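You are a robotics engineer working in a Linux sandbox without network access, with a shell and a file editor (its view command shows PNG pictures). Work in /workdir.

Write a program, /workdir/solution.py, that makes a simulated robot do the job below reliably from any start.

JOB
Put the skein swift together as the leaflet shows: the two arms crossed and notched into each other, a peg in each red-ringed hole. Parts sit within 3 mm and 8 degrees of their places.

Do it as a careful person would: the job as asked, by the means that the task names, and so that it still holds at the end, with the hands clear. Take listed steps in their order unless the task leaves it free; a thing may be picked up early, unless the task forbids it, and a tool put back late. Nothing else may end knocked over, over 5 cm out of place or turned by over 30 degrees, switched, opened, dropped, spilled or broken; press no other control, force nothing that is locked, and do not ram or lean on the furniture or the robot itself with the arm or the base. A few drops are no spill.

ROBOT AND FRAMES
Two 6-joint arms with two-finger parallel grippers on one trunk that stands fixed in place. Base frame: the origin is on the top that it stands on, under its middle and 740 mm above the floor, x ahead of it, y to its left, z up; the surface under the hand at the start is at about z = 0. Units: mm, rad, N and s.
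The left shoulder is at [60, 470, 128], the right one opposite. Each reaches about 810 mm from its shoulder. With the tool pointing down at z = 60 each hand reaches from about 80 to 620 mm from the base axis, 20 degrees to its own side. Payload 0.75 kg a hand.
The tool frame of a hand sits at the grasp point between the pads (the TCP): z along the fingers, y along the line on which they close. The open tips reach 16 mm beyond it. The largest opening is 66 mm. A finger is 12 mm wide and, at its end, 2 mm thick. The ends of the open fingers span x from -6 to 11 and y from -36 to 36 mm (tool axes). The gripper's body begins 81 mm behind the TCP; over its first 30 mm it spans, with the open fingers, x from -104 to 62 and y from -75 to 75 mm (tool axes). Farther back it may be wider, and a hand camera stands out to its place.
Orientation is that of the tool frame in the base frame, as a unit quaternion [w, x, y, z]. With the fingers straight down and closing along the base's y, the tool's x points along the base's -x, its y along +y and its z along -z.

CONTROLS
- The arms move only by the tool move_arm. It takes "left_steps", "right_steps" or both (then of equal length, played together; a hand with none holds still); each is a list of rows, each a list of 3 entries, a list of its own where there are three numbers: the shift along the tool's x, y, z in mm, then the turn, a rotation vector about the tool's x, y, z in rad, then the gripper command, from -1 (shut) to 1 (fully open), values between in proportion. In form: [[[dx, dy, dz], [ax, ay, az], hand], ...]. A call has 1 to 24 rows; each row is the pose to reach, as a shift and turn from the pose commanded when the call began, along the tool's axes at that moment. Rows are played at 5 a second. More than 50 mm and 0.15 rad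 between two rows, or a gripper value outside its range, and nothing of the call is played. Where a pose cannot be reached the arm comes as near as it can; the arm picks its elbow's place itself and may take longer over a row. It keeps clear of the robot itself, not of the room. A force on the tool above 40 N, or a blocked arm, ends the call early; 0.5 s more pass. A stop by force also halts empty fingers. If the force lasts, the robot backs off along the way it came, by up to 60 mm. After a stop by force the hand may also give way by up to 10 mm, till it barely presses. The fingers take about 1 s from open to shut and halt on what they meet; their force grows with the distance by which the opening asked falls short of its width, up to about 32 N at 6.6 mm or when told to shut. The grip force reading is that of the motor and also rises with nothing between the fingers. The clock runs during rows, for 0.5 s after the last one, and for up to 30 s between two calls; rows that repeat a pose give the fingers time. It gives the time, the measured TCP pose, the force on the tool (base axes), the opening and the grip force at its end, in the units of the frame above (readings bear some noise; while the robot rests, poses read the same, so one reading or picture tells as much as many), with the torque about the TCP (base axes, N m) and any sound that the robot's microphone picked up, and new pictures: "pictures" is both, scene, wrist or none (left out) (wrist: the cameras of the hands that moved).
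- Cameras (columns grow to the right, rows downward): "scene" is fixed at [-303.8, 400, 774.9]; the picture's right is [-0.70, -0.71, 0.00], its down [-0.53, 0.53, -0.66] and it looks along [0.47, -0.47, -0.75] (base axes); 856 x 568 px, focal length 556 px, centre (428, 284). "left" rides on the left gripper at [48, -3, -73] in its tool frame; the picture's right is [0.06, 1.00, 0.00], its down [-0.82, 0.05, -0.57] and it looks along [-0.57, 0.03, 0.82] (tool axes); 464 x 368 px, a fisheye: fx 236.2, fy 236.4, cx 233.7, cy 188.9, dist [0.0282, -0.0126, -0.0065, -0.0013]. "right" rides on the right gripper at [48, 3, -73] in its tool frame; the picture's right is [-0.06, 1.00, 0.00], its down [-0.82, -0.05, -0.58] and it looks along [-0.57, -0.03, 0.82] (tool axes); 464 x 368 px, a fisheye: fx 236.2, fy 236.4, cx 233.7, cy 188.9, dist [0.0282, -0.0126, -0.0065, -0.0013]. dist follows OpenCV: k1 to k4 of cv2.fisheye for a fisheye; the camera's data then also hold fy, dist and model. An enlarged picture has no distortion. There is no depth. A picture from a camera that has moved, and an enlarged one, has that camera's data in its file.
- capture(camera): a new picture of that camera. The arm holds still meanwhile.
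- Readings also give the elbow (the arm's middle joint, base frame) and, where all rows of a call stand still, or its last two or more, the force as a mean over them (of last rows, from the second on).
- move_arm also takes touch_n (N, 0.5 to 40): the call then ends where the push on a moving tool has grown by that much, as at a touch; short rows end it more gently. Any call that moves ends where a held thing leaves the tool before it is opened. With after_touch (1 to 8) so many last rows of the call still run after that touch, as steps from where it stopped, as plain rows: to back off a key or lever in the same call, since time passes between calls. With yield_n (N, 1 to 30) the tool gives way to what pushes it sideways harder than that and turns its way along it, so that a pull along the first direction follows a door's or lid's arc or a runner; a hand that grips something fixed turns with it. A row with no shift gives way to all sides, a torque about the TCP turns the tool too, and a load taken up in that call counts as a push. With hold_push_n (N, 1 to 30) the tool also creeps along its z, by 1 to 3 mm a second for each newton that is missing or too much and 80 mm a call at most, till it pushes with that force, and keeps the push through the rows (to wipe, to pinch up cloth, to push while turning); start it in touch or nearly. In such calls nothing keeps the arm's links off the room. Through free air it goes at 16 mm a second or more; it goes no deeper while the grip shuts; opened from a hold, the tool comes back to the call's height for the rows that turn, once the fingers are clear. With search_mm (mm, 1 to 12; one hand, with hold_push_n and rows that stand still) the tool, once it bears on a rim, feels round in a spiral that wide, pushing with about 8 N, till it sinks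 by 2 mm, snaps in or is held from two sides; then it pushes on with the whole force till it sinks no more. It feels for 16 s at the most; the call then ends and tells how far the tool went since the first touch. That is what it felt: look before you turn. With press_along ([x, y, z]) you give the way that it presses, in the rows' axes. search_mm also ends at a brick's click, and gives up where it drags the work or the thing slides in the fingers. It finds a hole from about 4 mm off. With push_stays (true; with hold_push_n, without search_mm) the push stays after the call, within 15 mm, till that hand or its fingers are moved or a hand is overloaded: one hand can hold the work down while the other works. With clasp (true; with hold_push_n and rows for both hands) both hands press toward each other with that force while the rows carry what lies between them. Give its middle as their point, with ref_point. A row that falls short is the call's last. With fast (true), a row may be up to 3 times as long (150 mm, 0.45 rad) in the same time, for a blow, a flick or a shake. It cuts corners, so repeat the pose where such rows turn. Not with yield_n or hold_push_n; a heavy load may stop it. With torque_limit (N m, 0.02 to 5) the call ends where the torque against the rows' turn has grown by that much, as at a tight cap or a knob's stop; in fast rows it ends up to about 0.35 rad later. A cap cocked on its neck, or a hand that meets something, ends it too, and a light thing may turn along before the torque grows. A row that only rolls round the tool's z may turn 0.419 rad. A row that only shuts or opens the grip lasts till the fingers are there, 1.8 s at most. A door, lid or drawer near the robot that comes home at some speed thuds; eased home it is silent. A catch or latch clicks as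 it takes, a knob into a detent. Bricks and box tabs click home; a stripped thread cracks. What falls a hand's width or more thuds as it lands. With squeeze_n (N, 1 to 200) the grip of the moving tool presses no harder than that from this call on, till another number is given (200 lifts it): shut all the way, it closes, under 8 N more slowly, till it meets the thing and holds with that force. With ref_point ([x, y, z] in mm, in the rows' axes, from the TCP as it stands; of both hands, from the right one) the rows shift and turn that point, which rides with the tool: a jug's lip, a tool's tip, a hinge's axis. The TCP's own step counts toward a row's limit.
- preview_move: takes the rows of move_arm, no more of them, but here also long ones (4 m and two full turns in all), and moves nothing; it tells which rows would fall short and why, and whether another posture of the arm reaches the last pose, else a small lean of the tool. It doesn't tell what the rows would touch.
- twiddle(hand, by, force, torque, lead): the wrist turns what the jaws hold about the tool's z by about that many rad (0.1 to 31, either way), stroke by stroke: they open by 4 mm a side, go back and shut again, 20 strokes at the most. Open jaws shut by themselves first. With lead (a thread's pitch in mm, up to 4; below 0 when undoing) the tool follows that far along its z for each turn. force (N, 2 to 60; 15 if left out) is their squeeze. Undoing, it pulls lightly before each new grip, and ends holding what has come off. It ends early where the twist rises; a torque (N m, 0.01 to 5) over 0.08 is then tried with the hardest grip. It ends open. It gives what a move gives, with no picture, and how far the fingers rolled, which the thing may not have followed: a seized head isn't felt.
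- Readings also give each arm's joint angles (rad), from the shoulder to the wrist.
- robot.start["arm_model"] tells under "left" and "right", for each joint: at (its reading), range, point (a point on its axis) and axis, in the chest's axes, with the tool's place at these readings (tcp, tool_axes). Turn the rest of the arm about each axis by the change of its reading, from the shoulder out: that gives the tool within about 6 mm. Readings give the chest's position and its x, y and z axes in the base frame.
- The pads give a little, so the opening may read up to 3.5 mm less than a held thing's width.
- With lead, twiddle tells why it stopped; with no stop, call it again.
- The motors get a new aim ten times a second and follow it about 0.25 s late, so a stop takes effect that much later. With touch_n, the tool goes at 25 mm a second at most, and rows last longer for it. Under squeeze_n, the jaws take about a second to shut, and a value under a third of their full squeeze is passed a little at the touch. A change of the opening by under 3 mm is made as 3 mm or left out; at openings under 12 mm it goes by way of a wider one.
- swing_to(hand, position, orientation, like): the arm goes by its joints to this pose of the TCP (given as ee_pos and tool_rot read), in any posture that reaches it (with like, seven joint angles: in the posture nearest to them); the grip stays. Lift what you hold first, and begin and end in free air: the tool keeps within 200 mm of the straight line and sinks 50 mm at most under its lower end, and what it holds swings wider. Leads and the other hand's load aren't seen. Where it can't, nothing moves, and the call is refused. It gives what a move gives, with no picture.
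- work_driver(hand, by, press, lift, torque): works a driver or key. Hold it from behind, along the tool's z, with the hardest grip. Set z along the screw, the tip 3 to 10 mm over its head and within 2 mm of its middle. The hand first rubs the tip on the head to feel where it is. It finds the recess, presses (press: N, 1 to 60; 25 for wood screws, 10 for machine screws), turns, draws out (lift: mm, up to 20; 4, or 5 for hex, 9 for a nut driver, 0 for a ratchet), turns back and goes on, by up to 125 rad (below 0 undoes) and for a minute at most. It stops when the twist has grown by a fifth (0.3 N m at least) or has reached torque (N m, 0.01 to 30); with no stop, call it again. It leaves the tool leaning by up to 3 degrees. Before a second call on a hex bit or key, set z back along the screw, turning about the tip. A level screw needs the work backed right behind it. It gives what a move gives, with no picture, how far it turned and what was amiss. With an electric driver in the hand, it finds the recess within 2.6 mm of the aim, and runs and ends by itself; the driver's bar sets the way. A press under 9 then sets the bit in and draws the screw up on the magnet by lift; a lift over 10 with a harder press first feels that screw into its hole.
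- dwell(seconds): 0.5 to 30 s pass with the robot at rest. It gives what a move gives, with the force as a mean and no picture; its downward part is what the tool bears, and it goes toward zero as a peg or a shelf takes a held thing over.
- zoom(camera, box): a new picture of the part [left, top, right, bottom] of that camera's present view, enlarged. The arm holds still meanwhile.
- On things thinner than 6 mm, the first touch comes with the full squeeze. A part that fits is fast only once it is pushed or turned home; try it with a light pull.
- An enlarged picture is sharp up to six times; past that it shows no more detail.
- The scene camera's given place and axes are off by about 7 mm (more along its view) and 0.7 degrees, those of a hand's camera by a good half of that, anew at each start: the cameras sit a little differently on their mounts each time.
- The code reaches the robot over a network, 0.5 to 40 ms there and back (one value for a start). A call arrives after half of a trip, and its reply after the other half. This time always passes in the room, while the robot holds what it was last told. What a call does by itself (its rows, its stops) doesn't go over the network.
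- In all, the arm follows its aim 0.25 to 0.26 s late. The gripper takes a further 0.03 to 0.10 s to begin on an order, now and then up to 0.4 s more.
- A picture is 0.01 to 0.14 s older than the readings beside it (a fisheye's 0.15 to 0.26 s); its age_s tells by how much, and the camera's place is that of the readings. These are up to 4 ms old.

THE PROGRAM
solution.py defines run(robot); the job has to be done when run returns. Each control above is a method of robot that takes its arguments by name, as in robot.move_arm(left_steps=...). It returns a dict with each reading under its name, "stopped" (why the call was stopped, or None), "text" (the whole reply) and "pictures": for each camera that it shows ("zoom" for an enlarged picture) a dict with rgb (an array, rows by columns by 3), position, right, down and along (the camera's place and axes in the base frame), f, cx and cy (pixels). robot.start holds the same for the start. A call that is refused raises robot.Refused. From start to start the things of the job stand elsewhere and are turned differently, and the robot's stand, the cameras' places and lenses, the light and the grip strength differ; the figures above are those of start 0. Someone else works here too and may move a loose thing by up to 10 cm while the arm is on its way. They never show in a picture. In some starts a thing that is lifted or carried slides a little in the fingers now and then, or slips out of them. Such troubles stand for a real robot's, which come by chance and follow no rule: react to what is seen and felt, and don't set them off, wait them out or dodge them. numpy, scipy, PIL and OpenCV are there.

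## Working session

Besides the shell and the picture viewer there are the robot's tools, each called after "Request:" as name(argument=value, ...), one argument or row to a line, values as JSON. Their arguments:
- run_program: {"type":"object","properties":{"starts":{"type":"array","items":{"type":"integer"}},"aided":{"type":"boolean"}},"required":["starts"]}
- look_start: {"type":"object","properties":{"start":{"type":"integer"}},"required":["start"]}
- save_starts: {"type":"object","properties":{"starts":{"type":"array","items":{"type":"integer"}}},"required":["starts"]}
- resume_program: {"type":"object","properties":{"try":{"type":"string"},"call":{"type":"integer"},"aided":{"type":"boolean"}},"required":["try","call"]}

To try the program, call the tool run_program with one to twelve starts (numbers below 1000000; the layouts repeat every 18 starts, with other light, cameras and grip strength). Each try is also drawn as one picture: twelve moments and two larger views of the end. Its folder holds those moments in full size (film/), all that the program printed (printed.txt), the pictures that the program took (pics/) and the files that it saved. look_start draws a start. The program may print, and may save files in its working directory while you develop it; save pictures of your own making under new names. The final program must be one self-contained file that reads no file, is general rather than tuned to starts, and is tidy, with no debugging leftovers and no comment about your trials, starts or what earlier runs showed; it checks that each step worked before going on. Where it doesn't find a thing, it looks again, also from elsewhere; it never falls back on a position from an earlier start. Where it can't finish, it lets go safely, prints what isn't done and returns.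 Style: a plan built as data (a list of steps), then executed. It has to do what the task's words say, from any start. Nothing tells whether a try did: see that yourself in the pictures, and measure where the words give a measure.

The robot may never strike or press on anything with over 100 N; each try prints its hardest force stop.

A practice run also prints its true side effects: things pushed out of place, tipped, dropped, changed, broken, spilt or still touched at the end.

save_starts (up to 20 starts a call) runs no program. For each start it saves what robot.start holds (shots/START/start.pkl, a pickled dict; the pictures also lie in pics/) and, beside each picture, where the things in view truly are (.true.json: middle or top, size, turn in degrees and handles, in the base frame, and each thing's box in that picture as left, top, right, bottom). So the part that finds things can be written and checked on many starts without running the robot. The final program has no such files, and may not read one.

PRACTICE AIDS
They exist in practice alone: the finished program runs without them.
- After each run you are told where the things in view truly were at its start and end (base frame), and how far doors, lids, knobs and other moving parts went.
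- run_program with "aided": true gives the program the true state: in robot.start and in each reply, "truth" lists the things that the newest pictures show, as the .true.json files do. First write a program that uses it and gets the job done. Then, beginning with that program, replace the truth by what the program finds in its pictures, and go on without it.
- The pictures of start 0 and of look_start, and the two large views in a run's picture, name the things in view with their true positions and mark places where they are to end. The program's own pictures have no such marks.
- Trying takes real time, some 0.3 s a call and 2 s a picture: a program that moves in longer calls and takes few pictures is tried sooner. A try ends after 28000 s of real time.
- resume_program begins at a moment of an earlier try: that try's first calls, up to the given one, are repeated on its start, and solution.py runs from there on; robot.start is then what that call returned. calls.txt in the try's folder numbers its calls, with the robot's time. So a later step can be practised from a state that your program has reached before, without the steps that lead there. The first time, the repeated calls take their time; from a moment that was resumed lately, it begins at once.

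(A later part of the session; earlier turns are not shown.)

```bash
cd /workdir; cat src/d_steps.py | sed -n 1,420p
```

```text
# ---------------------------------------------------------------- putting a part in its place

class Seat:
    """Where one of parts belongs: at place on base.

    Coming down, the part's point mate meets the base entry mm above that; from stand_off the camera sees both.
    """

    def __init__(self, parts, base, place, mate, entry, stand_off, keyed=False):
        self.parts, self.base, self.place, self.mate = parts, base, place, np.array(mate, float)
        self.entry, self.stand_off, self.keyed = entry, np.array(stand_off, float), keyed
        self.mouth = np.r_[place.t[:2], base.top]

    @property
    def part(self):
        """The part that sits in it, if any."""
        return next((part for part in self.parts if part.base is self.base and np.linalg.norm(part.place.t - self.place.t) < 30), None)

    def goal(self):
        return upright(self.base.pose, self.mouth) @ self.place

    def miss(self, pose):
        """Where the mating point of a part with this pose is, counted from where it belongs."""
        return pose(self.mate) - self.goal()(self.mate)

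    def holds(self, fit):
        """Whether a part that was seen like this sits in the seat."""
        goal = self.goal()
        askew = abs(np.sin(fit.pose.yaw - goal.yaw)) if self.keyed else 0
        return np.abs(self.miss(fit.pose)).max() < 3.0 + fit.spread and angle_between(fit.pose.axis, goal.axis) < 8 * DEG and askew < 0.1


class Fitting:
    """Putting a hand's load into a seat, under the eye of that hand's camera."""
    HOVER = 8.0

    def __init__(self, table, hand, seat, spin):
        self.table, self.hand, self.part, self.seat, self.spin = table, hand, hand.load, seat, spin

    def tool(self, offset):
        """The tool pose that has the part at an offset from its place."""
        return self.seat.goal() @ self.spin @ Pose(None, offset) @ self.part.place.inv()

    def posture(self, height):
        return self.hand.inverse(self.tool(height * UP))

    def watch(self):
        """See the part and its seat in one picture; returns how far it is from its place."""
        part, seat = self.part, self.seat
        view = self.hand.look(np.vstack([part.pose(part.close_up), seat.goal()(part.seat_view)]))
        if not (self.table.track(view, part) and self.table.track(view, seat.base, seat.mouth)):
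            raise Trouble(f"the {part.name} and the {seat.base.name} cannot both be seen")
        return seat.miss(part.pose)

    def onto_seat(self):
        """The posture that has the part right at the mouth of its seat, changing only the shoulder and the fine joints."""
        seat, goal = self.seat, self.seat.goal() @ self.spin
        joints, aim = [WAIST, WRIST_PITCH, SHOULDER] + [WRIST_ROLL] * seat.keyed, goal(seat.mate) + (seat.entry - 1) * UP

        def error(angles):
            q[joints] = angles
            pose = self.hand.forward(q) @ self.part.place
            return np.r_[pose(seat.mate) - aim, [60 * wrap(pose.yaw - goal.yaw)] * seat.keyed]

        q = self.hand.q
        q[joints] = least_squares(error, q[joints], x_scale=0.01).x
        return q

    def line_up(self):
        """Nudge the hovering part sideways until a turn of the shoulder alone would bring it down into its seat."""
        hand, mate = self.hand, self.seat.mate
        self.watch()
        hand.relax()
        for tolerance in (0.7, 0.8, 0.9, 1.0, 1.2):
            q = self.onto_seat()
            q[SHOULDER] = hand.q[SHOULDER]
            if np.linalg.norm(((hand.forward(q) @ self.part.place)(mate) - self.part.pose(mate))[:2]) < tolerance:
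                break
            hand.move(q, 3.0)
            hand.relax()

    def enter(self, widest):
        """Set the part on the mouth of its seat with a light push and stir it there until it sinks in."""
        hand, q = self.hand, self.hand.q
        q[SHOULDER] = self.onto_seat()[SHOULDER] + 4.0 / np.linalg.norm((hand.pose.t - hand.shoulder)[:2])
        hand.move(q, 3.0, may_touch=True)
        for radius in (0.5, 1.2, 2.0, 3.0, 4.0, np.inf):
            if self.watch()[2] < self.seat.entry - 2.2:
                return True
            if radius > widest:
                return False
            hand.stir(self.onto_seat(), self.part.place(self.seat.mate), radius)

    def lower(self):
        """Bring the part down in its seat, bit by bit; False if it gets stuck on the way."""
        height, stalls = self.seat.miss(self.part.pose)[2], 0
        while height > 2.5 + stalls and stalls < 3:
            q = self.posture(max(height - 10, -2 - stalls))
            self.hand.move(q, 3.0, may_touch=True)
            if stalls:
                self.hand.stir(q, self.part.place(self.seat.mate), 1.0)
            before, height = height, self.watch()[2]
            stalls += height > before - 1.5
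        return height < 6.0

    def run(self):
        hand, above = self.hand, self.seat.entry + self.HOVER
        hand.move(self.posture(above + 8), 12.0)
        for attempt in range(4):
            self.watch()
            hand.move(self.posture(above), 6.0)
            self.line_up()
            if self.enter(self.part.stir_reach + attempt) and self.lower():
                return
            hand.move(hand.inverse(hand.pose.shifted((above + 8 - self.seat.miss(self.part.pose)[2]) * UP)), 6.0)
        raise Trouble(f"the {self.part.name} does not go in")


# ---------------------------------------------------------------- the steps of the job

LOOKOUTS = [(65, 0.0), (45, 0.5), (80, 1.0), (20, 0.8)]
HEADINGS = np.arange(0, 360, 5) * DEG
TURNS = np.arange(-36, 37)
TURNED_TO = (np.arange(len(HEADINGS))[:, None] + TURNS) % len(HEADINGS)
DETOUR = 15.0
Way = namedtuple("Way", "strain hand part spin grip")


class Job(Table):
    """The actions that the plan is made of."""

    def __init__(self, robot):
        super().__init__(robot)
        self.on_pin = Seat([self.dark], self.foot, Pose.flat(0, 0, SEAT_HEIGHT), (0, 0, 0), PIN_TOP - SEAT_HEIGHT, (0, 50, 18))
        self.across = Seat([self.pale], self.dark, Pose.flat(0, 0, 0, np.pi / 2), (0, 0, ARM_HEIGHT / 2),
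                           PIN_TOP - SEAT_HEIGHT - ARM_HEIGHT / 2, (0, 45, 20), keyed=True)
        self.rings = [Seat(self.pegs, arm, Pose.flat(x, 0, ARM_HEIGHT - TENON), (0, 0, 0), TENON, (-15, 32, 25))
                      for arm in (self.dark, self.pale) for x in both(RING_AT)]
        self.seats = [self.on_pin, self.across] + self.rings
        self.surveyed, self.inspected, self.missing = False, False, []

    # -- finding things

    def lookout(self, hand, index):
        """Look down on the table from high up."""
        inward, far = LOOKOUTS[index]
        self.travel(hand, PARKED + (-hand.sign * inward * DEG, 0.3 * far, -0.35 * far, 0, 0, 0))

    def survey(self):
        """Find everything, and let each hand learn how it truly stands."""
        for hand in self.hands:
            q = hand.q
            while hand.forward(q).t[2] < 350:
                q[SHOULDER] -= 0.02
            hand.move(q)
            hand.move(PARKED)
        things = [self.foot, self.dark, self.pale, self.block, self.leaflet]
        view = self.scene()
        for thing in things:
            self.search(view, thing)
        for index, hand in itertools.product(range(len(LOOKOUTS)), self.hands):
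            if index == 0 or any(thing.lost for thing in things):
                self.lookout(hand, index)
                if hand.mount is hand.given_mount:
                    hand.find_mount()
                view = hand.look()
                for thing in things:
                    if thing.lost or not self.spot(view, thing, 45):
                        self.search(view, thing)
                    self.reconcile()
        missing = [thing.name for thing in things[:4] if thing.lost]
        if missing:
            raise Trouble("not found: " + ", ".join(missing))
        for hand in self.hands[::-1]:
            for view in self.views_of(hand, self.foot.pose(35 * UP), (230, 190)):
                if not self.spot(view, self.foot, 30):
                    self.search(view, self.foot)
                self.reconcile()
        self.surveyed = True

    def views_of(self, hand, point, distances, points=None):
        """Go and see a point from several sides, one for each distance."""
        taken = []
        for distance in distances:
            if self.go_and_face(hand, point, distance, taken):
                taken.append(hand.pose)
                yield hand.look(points)

    def views_round(self, point):
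        """Ever more pictures of the table: first those that are to be had at once, then from near a point, then from all over."""
        hand = self.active
        yield hand.look()
        yield self.scene()
        yield from self.views_of(hand, point, (240, 200))
        for index, other in itertools.product(range(len(LOOKOUTS)), [] if hand.load else self.hands):
            self.lookout(other, index)
            yield other.look()
            yield self.scene()

    def search_block(self, view, peg):
        """Look for a dropped peg where its colour does not tell: in the hole that it was over, or lying on the block."""
        rest, block = view.without([hull for other in self.known([peg]) if other in self.pegs for hull in other.hulls(3)]), self.block.pose
        holes = [block @ Pose.flat(x, y, BLOCK_HEIGHT - TENON) for x, y in BLOCK_HOLES] + [seat.goal() for seat in self.rings]
        standing = min(holes, key=lambda hole: np.linalg.norm((hole.t - peg.pose.t)[:2])) @ rocked(x=(-8, 0, 8), y=(-8, 0, 8))
        lying = block @ Pose.flat(0, 0, BLOCK_HEIGHT, peg.turns) @ peg.at_rest.shifted((-PEG_LENGTH / 2, 0, 0))
        for guesses, slack in ((standing, 12), (lying, 56)):
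            fit = match(rest, peg.shape, guesses, slack, self.others([peg]))
            if fit.support > 0.75 and fit.count > 30:
                peg.move_to(None, fit.pose)
                return True
        return False

    def seek(self, thing):
        return any(self.search(view, thing) or thing in self.pegs and view.hand and self.search_block(view, thing)
                   for view in self.views_round(thing.pose.t * (1, 1, 0)))

    def locate(self, hand, thing):
        """See a thing afresh from where the hand is; if it has gone from its place, start over."""
        before, view = thing.pose, hand.look(np.vstack(thing.hulls(45)))
        if not self.spot(view, thing, 45):
            self.missing.append(thing.root)
        elif np.linalg.norm(thing.pose.t - before.t) < 25:
            return view
        raise Trouble(f"the {thing.name} is not where it was")

    # -- choosing

    def picking_strain(self, hand, part, grip, poses):
        """The strain of taking a part with a grip from each of the poses, in each of its spins; the fingers should close level."""
        tools = poses.each(part.spins) @ grip
        slant = np.abs(tools.R[..., 2, 1])
        level, strain = slant < 0.2, np.full(slant.shape, np.inf)
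        at, before = (self.strain(hand, tools[level] @ Pose(None, -back * UP), part.opening,
                                  touching=(part, part.base, "table"), room=15.0) for back in (0, 60))
        strain[level] = at + 0.3 * before + (slant[level] / 0.1) ** 2
        return strain

    def seating_strain(self, hand, part, hold, seat, goals):
        """The strain of bringing a held part to each of the goals, in each of its spins."""
        poses, touching = goals.each(part.spins), (seat.base, self.foot, self.dark, self.pale, "table")
        return sum(share * self.strain(hand, poses.shifted(UP * height) @ hold.inv(), part.opening, part, hold, touching=touching)
                   for share, height in ((0.7, 0.0), (0.3, seat.entry + 25)))

    def pickings(self, parts, grasps):
        """For each hand and grasp the best way to take one of the parts; one that is held comes first, then one that has strayed."""
        for hand in self.hands:
            if hand.load in parts:
                return [Way(0.0, hand, hand.load, Pose(), hand.load.place.inv())]
        ways, loose = [], [part for part in self.known() if part in parts and part.base in (None, self.block)]
        for hand, (grip, reluctance) in itertools.product(self.hands, grasps if loose else []):
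            strains = [(self.picking_strain(hand, part, grip, part.stance) + 3 * bool(part.base), part) for part in loose]
            strain, part = min(strains, key=lambda item: item[0].min())
            if np.isfinite(strain.min()):
                ways.append(Way(strain.min() + reluctance, hand, part, part.spins[strain.argmin()], grip))
        return sorted(ways, key=lambda way: way.strain)

    def resting_place(self, hand, part, grip):
        """The strain of laying a part on a free spot and of bringing it from there to a seat, and its pose on the best such spot."""
        x, y, yaw = grid(range(120, 401, 40), range(-320, 321, 40), np.arange(0, 360, 30) * DEG).T
        seats, options = [seat for seat in self.seats if part in seat.parts and not seat.part], [(np.inf, None)]
        for rest, reluctance in part.rests:
            poses = Pose(about(2, yaw), np.c_[x, y, 0 * x]) @ rest
            laying = self.strain(hand, poses @ grip, part.opening, part, grip.inv(), touching=("table",), room=40.0) + reluctance
            good = np.isfinite(laying) & (laying < laying.min() + 6)
            onward = np.full(good.sum(), 200.0)
            for taker, (regrip, reluctance) in itertools.product(self.hands, part.grasps):
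                seating = min([100.0] + [self.seating_strain(taker, part, regrip.inv(), seat, seat.goal()).min() for seat in seats])
                onward = np.minimum(onward, self.picking_strain(taker, part, regrip, poses[good]).min(-1) + reluctance + seating)
            options += zip(laying[good] + onward, poses[good])
        return min(options, key=lambda option: option[0])

    def total_strain(self, way, seat, goals):
        return way.strain + self.seating_strain(way.hand, way.part, way.grip.inv(), seat, goals).min(-1)

    def turning_strain(self, *bars):
        """The strain of each of TURNS from each of HEADINGS, given the bars' poses at these; infinite where they would hit something."""
        cross = [self.dark, self.pale] + self.foot.family()
        solids = [solid for owner, solid in self.obstacles(self.active, None) if owner not in cross]
        gaps = np.min([(distances(poses(Arm.balls[:, :3]), solids) - Arm.balls[:, 3:]).min((1, 2)) for poses in bars], 0)
        free = (gaps > 3)[TURNED_TO] | (TURNS == 0)
        hits = np.cumsum(~free, axis=1)
        return np.where(free & (hits == hits[:, TURNS == 0]), 3.0 * (TURNS != 0) + 0.08 * np.abs(TURNS), np.inf)

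    def best_turn(self):
        """How far the cross had best be turned for the next part, so that it and all later ones are easy to put in."""
        poses, strains = {self.foot: upright(self.foot.pose) @ Pose.flat(0, 0, 0, HEADINGS)}, {}
        for seat in self.seats:
            goals = poses[seat.parts[0]] = poses[seat.base] @ (seat.part or seat).place
            if not seat.part:
                by_way = [self.total_strain(way, seat, goals) for way in self.pickings(seat.parts, seat.parts[0].grasps)]
                strains[seat] = np.min([np.full(len(HEADINGS), 100.0)] + by_way, 0)

        def eased(turning, strain):
            return (turning + strain[TURNED_TO]).min(1)

        alone, crossed = self.turning_strain(poses[self.dark]), self.turning_strain(poses[self.dark], poses[self.pale])
        rings = [strains[seat] for seat in self.rings if not seat.part]
        turning, strain = crossed[0], np.min(rings, 0)
        if not self.across.part:
            turning, strain = alone[0], strains[self.across] + sum(eased(crossed, ring) for ring in rings)
        if not self.on_pin.part:
            turning, strain = 0.0, strains[self.on_pin] + eased(alone, strain)
        return TURNS[np.argmin(turning + strain[TURNS])] * HEADINGS[1]

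    def choose(self, seats):
        """The free seat that is easiest to fill and the way to do it; or no seat, if the part had better be laid elsewhere first."""
        parts = seats[0].parts
        options = [(self.total_strain(way, seat, seat.goal()), way, seat) for way in self.pickings(parts, parts[0].grasps)
                   for seat in seats if not seat.part]
        if all(strain > DETOUR for strain, _, _ in options):
            options += [(DETOUR + way.strain + self.resting_place(way.hand, way.part, way.grip)[0], way, None)
                        for way in self.pickings(parts, parts[0].handholds)[:4]]
        strain, way, seat = min(options, key=lambda option: option[0], default=(np.inf, None, None))
        if np.isinf(strain):
            raise Trouble("no hand can fetch the part and bring it to its place")
        return way, seat

    # -- handling

    def turn_cross(self, angle):
        """Push the cross round on its pin with shut fingers, by a stroke of 45 degrees at most."""
        angles, foot = np.linspace(0, np.clip(angle, -45 * DEG, 45 * DEG), 6), self.foot.pose
        pushes, ways = self.dark.pushes(angle)
        pairs = list(itertools.product(self.hands, [seat.part for seat in (self.on_pin, self.across) if seat.part]))
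        strains = 0
        for turned, tools in [(a, pushes) for a in angles] + [(0, pushes.shifted(height * UP - 14 * ways)) for height in (0, 70)]:
            self.foot.put(foot @ Pose.flat(0, 0, 0, turned))
            strains += np.array([self.strain(hand, upright(bar.pose) @ tools, 0.0, touching=(bar,)) for hand, bar in pairs])
        if np.isinf(strains.min()):
            raise Trouble("no hand can turn the cross")
        pair, best = np.unravel_index(strains.argmin(), strains.shape)
        (hand, bar), push, way = pairs[pair], pushes[best], ways[best]

        def posture(back, height):
            return hand.inverse(upright(bar.pose) @ push.shifted(height * UP - back * way))

        hand.opening = 0.0
        self.travel(hand, posture(14, 70))
        self.locate(hand, bar)
        hand.move(posture(14, 25), 12.0)
        hand.settle(posture(14, 0), 8.0)
        for step in np.diff(angles):
            self.foot.put(self.foot.pose @ Pose.flat(0, 0, 0, step))
            hand.move(posture(0, 0), 5.0, may_touch=True)
        for height in (0, 30, 70):
            hand.move(posture(12, height), 12.0)
        self.locate(hand, bar)

    def suit_heading(self):
        """Choose how the cross is to lie for the next part; if it is on the pin already, turn it there."""
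        if not self.on_pin.part:
            self.foot.put(self.foot.pose @ Pose.flat(0, 0, 0, self.best_turn()))
            return
        for _ in range(4):
            if any(hand.load for hand in self.hands) or not (angle := self.best_turn()):
                break
            self.turn_cross(angle)

    def pick(self, way):
        """Bring the fingers round a part under the eye of the hand's camera, take it and lift it."""
        _, hand, part, spin, grip = way

        def tool(back):
            return part.stance @ spin @ grip @ Pose(None, -back * UP)

        hand.opening = part.opening
        self.travel(hand, hand.inverse(tool(70)))
        view = self.locate(hand, part.root)
        if np.isinf(self.picking_strain(hand, part, spin @ grip, part.stance)[0]):
            raise Trouble(f"there is no room to take the {part.name} this way")
        for back in (part.clear_of_tips, 0, 0, 0, None):
            if not self.track(view, part, part.pivot):
                self.missing.append(part)
                raise Trouble(f"the {part.name} was lost from sight")
            if back is None or np.abs(tool(0).local(hand.pose.t) / (2.0, 1.0, 2.5)).max() < 1:
                break
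            hand.settle(hand.inverse(tool(back)), 15.0)
            view = hand.look((part.stance @ spin)(part.close_up))
        hand.grip(0.0)
        if not part.widths[0] < hand.width < part.widths[1]:
            raise Trouble(f"the fingers did not close on the {part.name}")
        part.move_to(hand, hand.pose.inv() @ part.stance @ spin)
        hand.setbacks = 0
        hand.settle(hand.inverse(hand.pose.shifted(part.lift * UP)), 8.0)

    def see_load(self, hand):
        part = hand.load
        if not part.widths[0] < hand.width < part.widths[1]:
            raise Trouble(f"the {part.name} has left the fingers")
        if not self.track(hand.look(part.pose(part.close_up)), part, afresh=True):
            raise Trouble(f"the {part.name} cannot be made out in the fingers")

    def bring(self, hand, seat):
        """Carry the hand's load to a seat, put it in and let go."""
        part = hand.load
        self.see_load(hand)
        strain = self.seating_strain(hand, part, part.place, seat, seat.goal())
        if np.isinf(strain.min()):
            raise Trouble(f"the {part.name} cannot be brought to its place as it is held")
        fitting = Fitting(self, hand, seat, part.spins[strain.argmin()])
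        stand_offs = [fitting.tool(seat.stand_off * (1, side, 1) + seat.entry * UP) for side in (1, -1)]
        self.travel(hand, hand.inverse(min(stand_offs, key=lambda tool: self.strain(hand, tool[None])[0])))
        self.see_load(hand)
        self.locate(hand, seat.base)
        fitting.run()
        self.let_go(hand, seat.base, seat.place @ fitting.spin)

    def let_go(self, hand, base, place):
        """Open the fingers and draw them back from their load, which is now at place on base."""
        hand.grip(hand.load.opening)
        hand.load.move_to(base, place)
        hand.move(hand.inverse(hand.pose @ Pose(None, -35 * UP)), 8.0, may_touch=True)
        hand.move(hand.inverse(hand.pose @ Pose(None, -35 * UP)), 15.0)

    def check(self, seat):
        """See that a seat's part sits in it, if need be from several sides; if it does not, it counts as loose again."""
        hand, part, fit = self.active, seat.part, None
        points = np.vstack([*part.hulls(12), seat.goal()(part.seat_view)])
```

```bash
cd /workdir; sed -n 420,543p src/d_steps.py
```

```text
        points = np.vstack([*part.hulls(12), seat.goal()(part.seat_view)])
        for view in itertools.chain([hand.look(points)], self.views_of(hand, part.pose(part.pivot), (130, 160, 130))):
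            if self.spot(view, seat.base, 20):
                fit = self.fit_near(view, [part], part.pose, 8) or fit
                if fit and seat.holds(fit):
                    return
        if fit and not part.riders:
            part.move_to(None, fit.pose)
        elif not part.riders:
            self.lose(part)
        raise Trouble(f"the {part.name} does not sit in its place")

    def fill(self, seats):
        """Fetch a part, put it in one of the seats and see that it sits there."""
        self.inspected = False
        self.suit_heading()
        way, seat = self.choose(seats)
        if not way.hand.load:
            self.pick(way)
        if seat:
            self.bring(way.hand, seat)
            self.check(seat)
        else:
            self.see_load(way.hand)
            self.set_down(way.hand)

    def inspect(self):
        """Look over the finished swift."""
        self.go_and_face(self.active, self.foot.pose(60 * UP), 260)
        for seat in self.seats:
            self.check(seat)
        self.inspected = True

    # -- getting out of trouble

    def lose(self, part):
        part.move_to(None, part.pose)
        part.lost = True
        self.missing.append(part)

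    def set_down(self, hand):
        """Lay the hand's load on a free spot of the table and let go."""
        part = hand.load
        _, pose = self.resting_place(hand, part, part.place.inv())
        if pose is None:
            raise Trouble(f"there is no room to lay down the {part.name}")
        tool = pose @ part.place.inv()
        self.travel(hand, hand.inverse(tool.shifted(45 * UP)))
        hand.settle(hand.inverse(tool.shifted(10 * UP)), 8.0)
        hand.move(hand.inverse(tool.shifted(-UP)), 3.0, may_touch=True)
        self.let_go(hand, None, pose)

    def rise(self, hand):
        """Lift the hand straight up till it is clear of everything."""
        for step in range(5):
            if hand.pose.t[2] < 200 and (step < 2 or self.clearance(hand, hand.q) < 16):
                hand.move(hand.inverse(hand.pose.shifted(22 * UP)), 8.0, may_touch=True)

    def recover(self):
        """Take stock after a setback, get the working hand clear and seek what is missing.

        A part that keeps giving trouble is laid down, to be taken anew.
        """
        hand, part = self.active, self.active.load
        hand.shunned.append(hand.goal)
        hand.setbacks += 1
        hand.grip(0.0 if part else max(hand.opening, Arm.opening))
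        if part and not part.widths[0] < hand.width < part.widths[1]:
            self.lose(part)
            hand.grip(part.opening)
        self.rise(hand)
        if hand.load and hand.setbacks >= part.patience:
            self.set_down(hand)
        self.missing = [thing for thing in dict.fromkeys(self.missing) if not self.seek(thing) and thing.lost]

    def withdraw(self):
        for hand in self.hands:
            if hand.load:
                self.set_down(hand)
            self.park(hand)

    def withdrawn(self):
        return all(hand.parked and not hand.load for hand in self.hands)


# ---------------------------------------------------------------- the plan

Step = namedtuple("Step", "what do done tries")


def make_plan(job):
    def filling(what, seats, count):
        return Step(what, partial(job.fill, seats), lambda: sum(bool(seat.part) for seat in seats) >= count, 12)

    return [Step("find the parts", job.survey, lambda: job.surveyed, 3),
            filling("put the dark arm on the foot's pin", [job.on_pin], 1),
            filling("notch the pale arm into the dark one", [job.across], 1),
            *[filling(f"put peg {n} of 4 in a red-ringed hole", job.rings, n) for n in (1, 2, 3, 4)],
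            Step("look over the swift", job.inspect, lambda: job.inspected, 3),
            Step("take the hands away", job.withdraw, job.withdrawn, 3)]


def attempt(what, action):
    try:
        action()
    except Exception as trouble:
        print(f"{what}: {trouble}")
        return False
    return True


def run(robot):
    """Always do the first step that is not done; when it has used up its tries, or the arms keep knocking, only the last step is left."""
    job = Job(robot)
    plan = make_plan(job)
    tries = {step.what: step.tries for step in plan}
    while undone := [step for step in plan if not step.done()]:
        step = undone[0] if tries[undone[0].what] and sum(hand.knocks for hand in job.hands) < 4 else plan[-1]
        if step.done() or not tries[step.what]:
            break
        tries[step.what] -= 1
        if not attempt(step.what, step.do):
            attempt("get clear", job.recover)
    print("Not done: " + "; ".join(step.what for step in undone) if undone else "The swift is put together.")
```

```bash
cd /workdir; cat src/c_table.py
```

```text
# ---------------------------------------------------------------- what stands on the table

def solid(centre, half, radius=0.0, R=None):
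    """A box with these half sizes, widened by radius across its z: with no width of its own, a cylinder."""
    return Pose(R, centre), np.array(half, float), radius


def pillar(x, y, radius, height):
    return solid((x, y, height / 2), (0, 0, height / 2), radius)


def rod(a, b, radius):
    return solid((a + b) / 2, (0, 0, np.linalg.norm(b - a) / 2), radius, swing(UP, unit(b - a)))


def distances(points, solids):
    """Signed distance of each point from each solid."""
    flat, columns = points.reshape(-1, 3).astype(np.float32), []
    for pose, half, radius in solids:
        x, y, z = np.abs((flat - pose.t.astype(np.float32)) @ pose.R.astype(np.float32)).T - half.astype(np.float32)[:, None]
        across = np.hypot(np.maximum(x, 0), np.maximum(y, 0)) + np.minimum(np.maximum(x, y), 0) - np.float32(radius)
        columns.append(np.hypot(np.maximum(across, 0), np.maximum(z, 0)) + np.minimum(np.maximum(across, z), 0))
    return np.stack(columns, -1).reshape(*points.shape[:-1], -1)


def upright(pose, pivot=(0, 0, 0)):
    """The pose stood exactly level about one of its points, unless it clearly leans."""
    return pose.turned(swing(pose.axis, UP), pose(pivot)) if angle_between(pose.axis, UP) < 9 * DEG else pose


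def tool_down(yaw, lean):
    """Tool rotation with the fingers leaning from straight down toward yaw, and the camera on the opposite side."""
    return about(2, yaw) @ about(1, -np.asarray(lean, float)) @ np.diag([-1.0, 1, -1])


def grasp(lean, pad, point):
    """The tool's pose in a part's frame that puts a spot between the pads on a point of the part."""
    R = tool_down(0.0, lean * DEG)
    return Pose(R, point - R @ pad)


def rocked(pivot=(0, 0, 0), x=(0,), y=(0,), z=(0,)):
    """A stack of poses: turned about a pivot by each combination of these angles, in degrees about x, y and z."""
    x, y, z = grid(x, y, z).T * DEG
    R = about(2, z) @ about(1, y) @ about(0, x)
    return Pose(R, pivot - R @ pivot)


class Thing:
    """A loose thing. It is at place on its base, which is another thing, a hand, or None for the table.

    It is searched for by its looks, in each of its turns, as far as it roams; wobble serves to find it again and sways to
    follow it. tilt_error says how well a picture tells its tilt about x and y. stay names the time that it has spent at one place.

    A part is taken with one of its grasps, in any of its spins; its handholds only serve to lay it elsewhere, in one of its rests.
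    Each grasp, handhold and rest comes with a reluctance to use it.
    """
    shape = looks = solids = tilt_error = None
    turns, roams, least_score, least_support, at_rest, pivot = np.zeros(1), np.inf, 0.8, 0.6, Pose(), (0, 0, 0)
    wobble = sways = rocked()
    stays = itertools.count()

    def __init__(self, name):
        self.name, self.base, self.place, self.riders = name, None, Pose(), []
        self.lost, self.stay = True, None

    @property
    def pose(self):
        return self.base.pose @ self.place if self.base else self.place

    @property
    def stance(self):
        """The pose to go by in taking it."""
        return upright(self.pose, self.pivot)

    @property
    def root(self):
        return self.base.root if isinstance(self.base, Thing) else self

    def family(self):
        """Itself and all that sits on it."""
        return [self] + [member for rider in self.riders for member in rider.family()]

    def put(self, pose):
        """Note where it was seen; what it sits on and what sits on it go along."""
        if isinstance(self.base, Thing):
            self.base.put(pose @ self.place.inv())
        else:
            self.place = self.base.pose.inv() @ pose if self.base else pose

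    def move_to(self, base, place):
        if self.base:
            self.base.riders.remove(self)
        if base:
            base.riders.append(self)
        self.base, self.place, self.lost, self.stay = base, place, False, next(self.stays)

    def hulls(self, margin):
        """Points round each of its solids."""
        corners = grid([-1, 0, 1], [-1, 0, 1], both(1))[:, None]
        return [(self.pose @ pose)((corners * half + circle_points((0, 0, 0), radius + margin, 99)[0]).reshape(-1, 3))
                for pose, half, radius in self.solids]

    def could_be(self, view, pose, others):
        return True


class Foot(Thing):
    shape, looks, least_score, tilt_error, top = FOOT, FOOT_LOOKS, 0.7, (0.6, 0.6), PIN_TOP
    solids = [pillar(0, 0, FOOT_RADIUS, 16), pillar(0, 0, 19, SEAT_HEIGHT), pillar(0, 0, 4, PIN_TOP)]


class Block(Thing):
    shape, looks, least_score, tilt_error = BLOCK, BLOCK_LOOKS, 1.0, (1.0, 1.0)
    turns, wobble = np.arange(0, 180, 10) * DEG, rocked(z=[-10, -5, 0, 5, 10, 80, 85, 90, 95, 100])
    solids = [solid((0, 0, BLOCK_HEIGHT / 2), (55, 60, BLOCK_HEIGHT / 2))]


class Leaflet(Thing):
    shape, looks, least_score, tilt_error = LEAFLET, LEAFLET_LOOKS, 0.65, (3.0, 3.0)
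    turns, wobble = np.arange(0, 360, 6) * DEG, rocked(z=[-4, 0, 4])
    solids = [solid(LEAFLET.face((0, 0, 150)), (218, 5, 158), R=LEAFLET.face.R), solid((0, 45, 85), (130, 55, 85))]


class Arm(Thing):
    """A bar of the swift. It is held beside its notch, so that the camera looks down on its middle hole."""
    looks, tilt_error, top = ARM_LOOKS, (4.0, 0.6), ARM_HEIGHT
    turns, wobble = np.arange(0, 180, 3) * DEG, rocked(z=range(-9, 10, 3))
    solids = [solid((0, 0, ARM_HEIGHT / 2), (ARM_LENGTH / 2, ARM_WIDTH / 2, ARM_HEIGHT / 2))]
    balls = np.array([(x, y, 10, 11.5) for x in np.linspace(-151, 151, 19) for y in (-6, 6)])
    spins = Pose.flat(0, 0, 0, [0, np.pi])
    grasps = [(grasp(lean, (3.5, 0, 9), (30, 0, 12.5)), 0.0) for lean in (-25, -12, 0, 12, 25)]
    handholds = [(grasp(lean, (3.5, 0, 9), (x, 0, 12.5)), abs(x) / 15) for lean in (-38, -20, 0, 20, 38) for x in both(30, 55, 80)]
    rests = [(Pose(), 0.0)]
    pivot, opening, widths, clear_of_tips, lift, stir_reach, patience = (0, 0, ARM_HEIGHT), 48.0, (25, 33), 24.0, 45.0, 4.0, 3
    sways = rocked(pivot, y=range(-12, 13, 3), z=range(-6, 7, 3))
    close_up, seat_view = grid([-75, 160], both(25), [ARM_HEIGHT]), grid([0], both(130), [ARM_HEIGHT])

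    def __init__(self, name, tone):
        super().__init__(name)
        self.shape, self.tone = ARMS[tone], tone

    def could_be(self, view, pose, others):
        """Its rings have to be red, and its wood of the right tone: the dark one is reddish even where it glares."""
        _, redness, _ = colours_at(view, pose(ARM_LOOKS[0][2]), others)
        _, a, b = colours_at(view, pose(ARM_LOOKS[2][2]), others)
        dark = 2 * np.sum(a > 0.45 * b - 2.5) > len(a)
        return 2 * np.sum(redness > 24) >= len(redness) and dark == (self.tone == "dark")

    def pushes(self, sense):
        """Tool poses in its frame with the shut fingers against a side, to turn it in that sense, and the way that each pushes."""
        yaw, lean, x = grid(range(0, 360, 30), (-20, 0, 20, 35), both(80, 140)).T
        R, ways = tool_down(yaw * DEG, lean * DEG), np.outer(np.sign(x * sense), (0, 1, 0))
        tools = Pose(R, np.c_[x, 0 * x, 0 * x + 7] - 45 * ways - R @ (3.5, 0, 14))
        tips = np.vstack([FINGER_BALLS, FINGER_BALLS * (1, -1, 1, 1)])
        gaps = (distances(tools(tips[:, :3]), self.solids)[..., 0] - tips[:, 3]).min(1, keepdims=True)
        return tools.shifted(gaps * ways), ways


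class Peg(Thing):
    """A peg. It is held with a leaning hand, so that the camera sees its tenon: by its knob, or if need be by its shaft."""
    shape, looks, at_rest = PEG, LYING_PEG_LOOKS, Pose(about(1, 88 * DEG), (0, 0, 8.4))
    turns, roams, least_support = np.arange(0, 360, 10) * DEG, 220.0, 0.7
    solids = [pillar(0, 0, 10.9, PEG_LENGTH)]
    balls = np.array([(0, 0, 4, 4.5)] + [(0, 0, z, 10.5) for z in (20, 38, 56, 75)])
    spins = Pose.flat(0, 0, 0, np.arange(0, 360, 15) * DEG)
    grasps = ([(grasp(lean, (3.5, 0, -1), (0, 0, 77)), 0.0) for lean in (22, 31, 40)] +
              [(grasp(lean, (3.5, 0, 11.5), (0, 0, 48)), 5.0) for lean in (55, 65)])
    handholds = grasps[:3] + [(grasp(lean, (3.5, 0, 11.5), (0, 0, 48)) @ flip, 0.0) for lean in (65, 90, 115)
                              for flip in (Pose(), Pose.flat(7, 0, 0, np.pi))]
    rests = [(at_rest, 0.0), (Pose(), 40.0)]
    pivot, opening, widths, clear_of_tips, lift, stir_reach, patience = (0, 0, 77), 42.0, (7, 24), 28.0, 35.0, 2.0, 6
    wobble = sways = rocked(pivot, x=range(-12, 13, 3), y=range(-28, 29, 4))
    close_up, seat_view = grid(both(22), both(22), [-5, PEG_LENGTH]), grid(both(45), both(45), [TENON])

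    def put(self, pose):
        """It has play in its hole, so it does not take its base along."""
        self.place = self.base.pose.inv() @ pose if self.base else pose

    @property
    def stance(self):
        """When it lies, its x is taken to point down."""
        pose = super().stance
        return pose if pose.axis[2] > 0.9 else pose @ Pose.flat(0, 0, 0, np.arctan2(-pose.R[2, 1], -pose.R[2, 0]))


Sighting = namedtuple("Sighting", "arm stay reading R t tilt_error")


class Table:
    """The robot's picture of the table: what stands where, and how its arms get past it."""

    def __init__(self, robot):
        self.robot = robot
        self.hands = [Hand(robot, "left"), Hand(robot, "right")]
        self.foot, self.block, self.leaflet = Foot("foot"), Block("peg block"), Leaflet("leaflet")
        self.dark, self.pale = Arm("dark arm", "dark"), Arm("pale arm", "pale")
        self.pegs = [Peg(f"peg {i + 1}") for i in range(4)]
        for peg, (x, y) in zip(self.pegs, BLOCK_HOLES):
            peg.move_to(self.block, Pose.flat(x, y, BLOCK_HEIGHT - TENON))
        self.things = [self.foot, self.dark, self.pale, self.block, self.leaflet] + self.pegs
        self.fixtures = [pillar(0, 0, 54, 110), rod(np.array([0.0, 0, 80]), np.array([-230.0, 0, 780]), 36)]
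        for hand in self.hands:
            x, y, _ = hand.shoulder
            self.fixtures += [pillar(x, y, 117, 55), pillar(x, y, 82, 100), solid((x - 120, y, 32), (85, 55, 32))]
        self.sightings, self.anchors, self.places, self.scene_shift = [], {}, {}, np.zeros(2)
        self.active = self.hands[0]
        self.chance = np.random.default_rng(0)

    def known(self, but=()):
        return [thing for thing in self.things if not thing.root.lost and thing not in but]

    # -- keeping clear

    def obstacles(self, hand, load):
        """(owner, solid) of everything that this hand could run into; the other arm makes way unless it holds a part."""
        found = [("table", solid((0, 0, -50), (3e3, 3e3, 50))), (hand, pillar(*hand.shoulder[:2], 62, 190))]
        found += [("fixture", fixture) for fixture in self.fixtures]
        for other in self.hands:
            if other is not hand:
                _, fore, tool = other.links(other.q if other.load else PARKED)
                found += [(other, part) for part in (pillar(*other.shoulder[:2], 62, 190), rod(other.shoulder, fore.t, 50),
                                                     rod(fore.t, tool(-HAND_LENGTH * UP), 55), rod(tool(-240 * UP), tool(20 * UP), 115))]
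        return found + [(thing, (thing.pose @ pose, half, radius)) for thing in self.known([load, hand.load])
                        for pose, half, radius in thing.solids]

    def clearance(self, hand, q, opening=None, load=None, hold=None, touching=()):
        """How far the arm and a load are from anything, in each posture; fingers and load may be at the touching things.

        With no opening given, the hand is taken as it is now.
        """
        if opening is None:
            opening, load, hold = max(hand.width, hand.opening), hand.load, hand.load and hand.load.place
        centres, radii = hand.balls(q, opening)
        tips = len(radii) - 2 * len(FINGER_BALLS)
        if load:
            centres = np.concatenate([centres, (hand.forward(q) @ hold)(load.balls[:, :3])], -2)
            radii = np.r_[radii, load.balls[:, 3]]
        owners, solids = zip(*self.obstacles(hand, load))
        gaps = distances(centres, solids) - radii[:, None].astype(np.float32)
        gaps[..., :len(UPPER_BALLS), owners.index(hand)] = np.inf
        gaps[..., tips:, [i for i, owner in enumerate(owners) if owner in touching]] = np.inf
        return gaps.min((-1, -2))

    def strain(self, hand, tools, *carrying, touching=(), room=25.0):
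        """How awkward each tool pose is for this hand; infinite if it cannot be had."""
        q = hand.inverse(tools)
        wrist = tools.t - HAND_LENGTH * tools.axis - hand.shoulder
        span, spare = np.linalg.norm(wrist, axis=-1), np.minimum(q - JOINT_LOW, JOINT_HIGH - q)
        possible = (span < 602) & (spare > 0).all(-1)
        gap = np.full(span.shape, -1.0)
        if possible.any():
            gap[possible] = self.clearance(hand, q[possible], *carrying, touching=touching)
        excess = [(span - 588) / 5, (span - 545) / 22, (span - 400) / 200, (170 - np.linalg.norm(wrist[..., :2], axis=-1)) / 40,
                  (0.3 - spare.min(-1)) / 0.12, (5 - gap) / 1.5, 3 * (1 - gap / room), np.abs(q[..., 3]) / 0.8, np.abs(q[..., WRIST_ROLL]) / 4]
        excess += [(2 - np.linalg.norm(tools.R - bad.R, axis=(-1, -2)) / 0.4) * (np.linalg.norm(tools.t - bad.t, axis=-1) < 110)
                   for bad in hand.shunned]
        return np.where(gap > 0, sum(np.maximum(x, 0) ** 2 for x in excess), np.inf)

    def route(self, hand, goal):
        """Postures to pass through on the way to goal, well clear of everything; less room will do only right by its ends."""
        start, ends = hand.q, np.array([hand.q, goal])
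        end_gaps, end_points = self.clearance(hand, ends), hand.forward(ends)(2.5 * PROBE)
        travel = np.linalg.norm(np.diff(hand.balls(np.linspace(start, goal, 9), 0)[0], axis=0), axis=-1).max(1).sum()
        share = np.linspace(0, 1, int(np.clip(travel / 22, 8, 36)))[:, None]

        def rate(vias):
            """The cost of each way, and by how much it falls short of ample and of bare room."""
            knots = np.concatenate([np.tile(start, (len(vias), 1, 1)), vias, np.tile(goal, (len(vias), 1, 1))], 1)
            q = knots[:, :-1, None] + share * np.diff(knots, axis=1)[:, :, None]
            gaps, tools = self.clearance(hand, q), hand.forward(q)
            away = np.linalg.norm(tools(2.5 * PROBE)[..., None, :, :] - end_points, axis=-1).max(-1)
            allowed = (end_gaps - 1.5 + 0.3 * away).min(-1)
            ample, fair, bare = (np.maximum(np.minimum(allowed, room) - gaps, 0).max((1, 2)) for room in (30, 17, 5))
            stride = np.linalg.norm(np.diff(knots, axis=1) * (500, 500, 350, 150, 200, 120), axis=-1)[..., None] / len(share)
            height = tools.t[..., 2] / 300 if hand.load else 0
            return (stride * (1 + height + (np.maximum(32 - gaps, 0) / 6) ** 2)).sum((1, 2)) + 300 * fair, ample, bare

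        straight = np.linspace(start, goal, 4)[None, 1:3]
        if not rate(straight)[1][0]:
            return [goal]
        raised = np.array([(0, -up, -bend, 0, up + bend, 0) for up in (0, 0.15, 0.35, 0.6, 0.9) for bend in (0.2, 0, -0.3, -0.6)])
        vias = np.concatenate([straight + raised[:, None], ends + raised[:, None]])
        for spread in (0.3, 0.2, 0.15, 0.1, 0.05, 0.0):
            vias = np.clip(vias, JOINT_LOW, JOINT_HIGH)
            cost, _, bare = rate(vias)
            best = vias[np.argsort(cost)[:4]]
            vias = np.concatenate([best, np.repeat(best, 7, 0) + self.chance.normal(0, spread, (28, 2, 6)) * (0.6, 0.6, 1, 1, 1, 1.5)])
        if bare[cost.argmin()] > 1:
            raise Trouble(f"there is no free way for the {hand.side} arm")
        return [*best[0], goal]

    def travel(self, hand, q):
        """Take a hand to posture q, after the other one has got out of its way."""
        for other in self.hands:
            if other is not hand and not other.load:
                self.park(other)
        self.active, hand.goal = hand, hand.forward(q)
        for posture in self.route(hand, q):
            hand.move(posture, 20.0 if hand.load else 30.0)

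    def park(self, hand):
        if not hand.parked:
            self.active = hand
            for posture in self.route(hand, PARKED):
                hand.move(posture, 30.0)

    def go_and_face(self, hand, point, distance, unlike=()):
        """Bring the hand's camera to look at a point from some distance, turned otherwise than the unlike tool poses."""
        yaws, leans = np.meshgrid(np.arange(0, 360, 20) * DEG, np.array([-25, -12, 0, 15, 30]) * DEG)
        R = tool_down(yaws.ravel(), leans.ravel())
        tools = Pose(R, point - R @ (hand.mount.t + distance * unit(np.array([-0.3, 0, 1]))))
        cost = self.strain(hand, tools, room=60.0)
        for earlier in unlike:
            cost += 6 * np.maximum(1.2 - np.linalg.norm(rotvec_of(R @ earlier.R.T), axis=1), 0)
        if np.isinf(cost.min()):
            return False
        self.travel(hand, hand.inverse(tools[cost.argmin()]))
        return True

    # -- seeing

    def scene(self):
        """A new picture of the scene camera, enlarged round the table."""
        box = View(self.robot.start["pictures"]["scene"]).box_round(grid([-400, 700], both(480), [0, 250]))
        view = View(self.robot.zoom(camera="scene", box=box)["pictures"]["zoom"])
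        view.pose = view.pose.shifted(np.r_[self.scene_shift, 0])
        view.hide_balls(np.linspace((0, 0, 30), (-230, 0, 780), 40), np.r_[48, 45, 40, np.full(37, 26)])
        for hand in self.hands:
            view.hide_balls(*hand.balls(hand.q, hand.width))
        return view

    def others(self, members):
        return [(other.shape, other.pose) for other in self.known(members)]

    def learn(self):
        """Fit both arms' joint offsets, and where things stood in each stay, to all that was seen.

        They stand level on the table, and the scene camera has their places right but for a common shift.
        """
        arm, stay, readings, R, t, tilt_errors = map(np.array, zip(*self.sightings))
        stays = sorted({*stay, *self.anchors})
        anchors = np.array([self.anchors.get(key, (np.nan, np.nan)) for key in stays])
        index, far = np.searchsorted(stays, stay), np.linalg.norm(t, axis=1, keepdims=True)
        shoulders = np.array([hand.shoulder - self.hands[0].shoulder for hand in self.hands])

        def seen(offsets):
            return (self.hands[0].forward(readings + offsets[arm]) @ Pose(R, t)).shifted(shoulders[arm])

        def misses(x):
            shift, places, poses = x[12:14], x[14:].reshape(-1, 2), seen(x[:12].reshape(2, 6) * OFFSET_SPREAD)
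            errors = np.c_[poses.t[:, 2:] / (2 + 0.004 * far), poses.R[:, 2, 1::-1] / (tilt_errors * DEG),
                           (poses.t[:, :2] - places[index]) / (1.5 + 0.015 * far)]
            return np.r_[errors.ravel(), np.nan_to_num(anchors + shift - places).ravel() / 5, shift / 12, x[:12]]

        offsets, places = np.array([hand.offsets for hand in self.hands]), anchors + self.scene_shift
        places[index] = seen(offsets).t[:, :2]
        x = np.r_[(offsets / OFFSET_SPREAD).ravel(), self.scene_shift, places.ravel()]
        for loss in ("soft_l1", "cauchy"):
            x = least_squares(misses, x, loss=loss, f_scale=2.0, x_scale=np.r_[np.ones(12), np.full(len(x) - 12, 5)], max_nfev=15).x
        for hand, offsets in zip(self.hands, x[:12].reshape(2, 6)):
            hand.offsets = offsets * OFFSET_SPREAD
        self.scene_shift, self.places = x[12:14], dict(zip(stays, x[14:].reshape(-1, 2)))

    def reconcile(self):
        """Put each thing where all sightings together have it."""
        for thing in self.known():
            if thing.stay in self.places:
                thing.put(Pose.flat(*self.places[thing.stay], 0, thing.pose.yaw))

    def accept(self, view, thing, pose):
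        """Take a pose as seen; a thing that stands on the table also teaches the arms their joint offsets."""
        hand = view.hand
        if hand is None:
            pose = pose.shifted((view.eye - pose.t) * (thing.at_rest.t[2] - pose.t[2]) / (view.eye[2] - pose.t[2]))
            self.anchors[thing.stay] = pose.t[:2] - self.scene_shift
        elif thing.tilt_error and thing.base is None:
            seen = hand.pose.inv() @ pose
            self.sightings.append(Sighting(self.hands.index(hand), thing.stay, hand.reading, seen.R, seen.t, thing.tilt_error))
            self.learn()
            view.pose, pose = hand.pose @ hand.mount, hand.pose @ seen
        thing.put(pose)

    def fit_near(self, view, members, guess, slack):
        """The fit of a thing, and of the riders listed after it, within slack of a guess; None if it does not show there."""
        thing, others = members[0], self.others(members)
        shape = Group([(member.shape, thing.pose.inv() @ member.pose) for member in members])
        fit = match(view, shape, guess @ thing.wobble, slack, others)
        good = fit.support > thing.least_support and fit.count > 40 and fit.spread < 20 and abs(fit.pose.t[2] - guess.t[2]) < 28
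        return fit if good and (thing.base or thing.could_be(view, fit.pose, others)) else None

    def spot(self, view, thing, slack):
        """Find a thing, with the pegs in it, within slack of where it is thought to be."""
        fit = self.fit_near(view, [thing] + [peg for peg in thing.riders if peg in self.pegs], upright(thing.pose), slack)
        if fit:
            self.accept(view, thing, fit.pose)
        return bool(fit)

    def search(self, view, thing):
        """Look all over a picture for a thing and what sits on it."""
        members, laden = thing.family(), thing.riders and not thing.lost
        looks = [(name, weight, (thing.pose.inv() @ member.pose)(points)) for member in members
                 if member is thing or member not in self.pegs for name, weight, points in member.looks]
        rest = view.without([hull for other in self.known(members) for hull in other.hulls(3)])
        turns = thing.pose.yaw + np.arange(-45, 45, 3) * DEG if laden else thing.turns
        places = likely_places(rest, looks, turns, thing.pose.t, thing.roams)
        fits = [(score, self.fit_near(view, members, guess @ thing.at_rest, 12)) for score, guess in places if score > thing.least_score]
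        fits = [(score * fit.support, fit.pose) for score, fit in fits if fit]
        if fits:
            thing.move_to(None, thing.pose)
            self.accept(view, thing, max(fits, key=lambda item: item[0])[1])
        return bool(fits)

    def track(self, view, thing, pivot=(0, 0, 0), afresh=False):
        """Follow a thing that has hardly moved near its pivot; a held one may have slid or swung between the fingers."""
        others, held = self.others([thing]), thing.base in self.hands
        guess = thing.pose if held else upright(thing.pose, pivot)
        fit = refine([view], thing.shape, guess, (12, 6, 3, 2), others, (2, 2, 3), 4.0)
        if afresh or fit.support < 0.72:
            plane = thing.base.pose.R @ about(0, np.pi / 2) if held else np.eye(3)
            fit = max(fit, match(view, thing.shape, guess @ thing.sways, 12, others, plane), key=lambda found: found.support)
        found = fit.support > 0.55 and fit.count > 30
        if found:
            thing.put(fit.pose)
        return found
```

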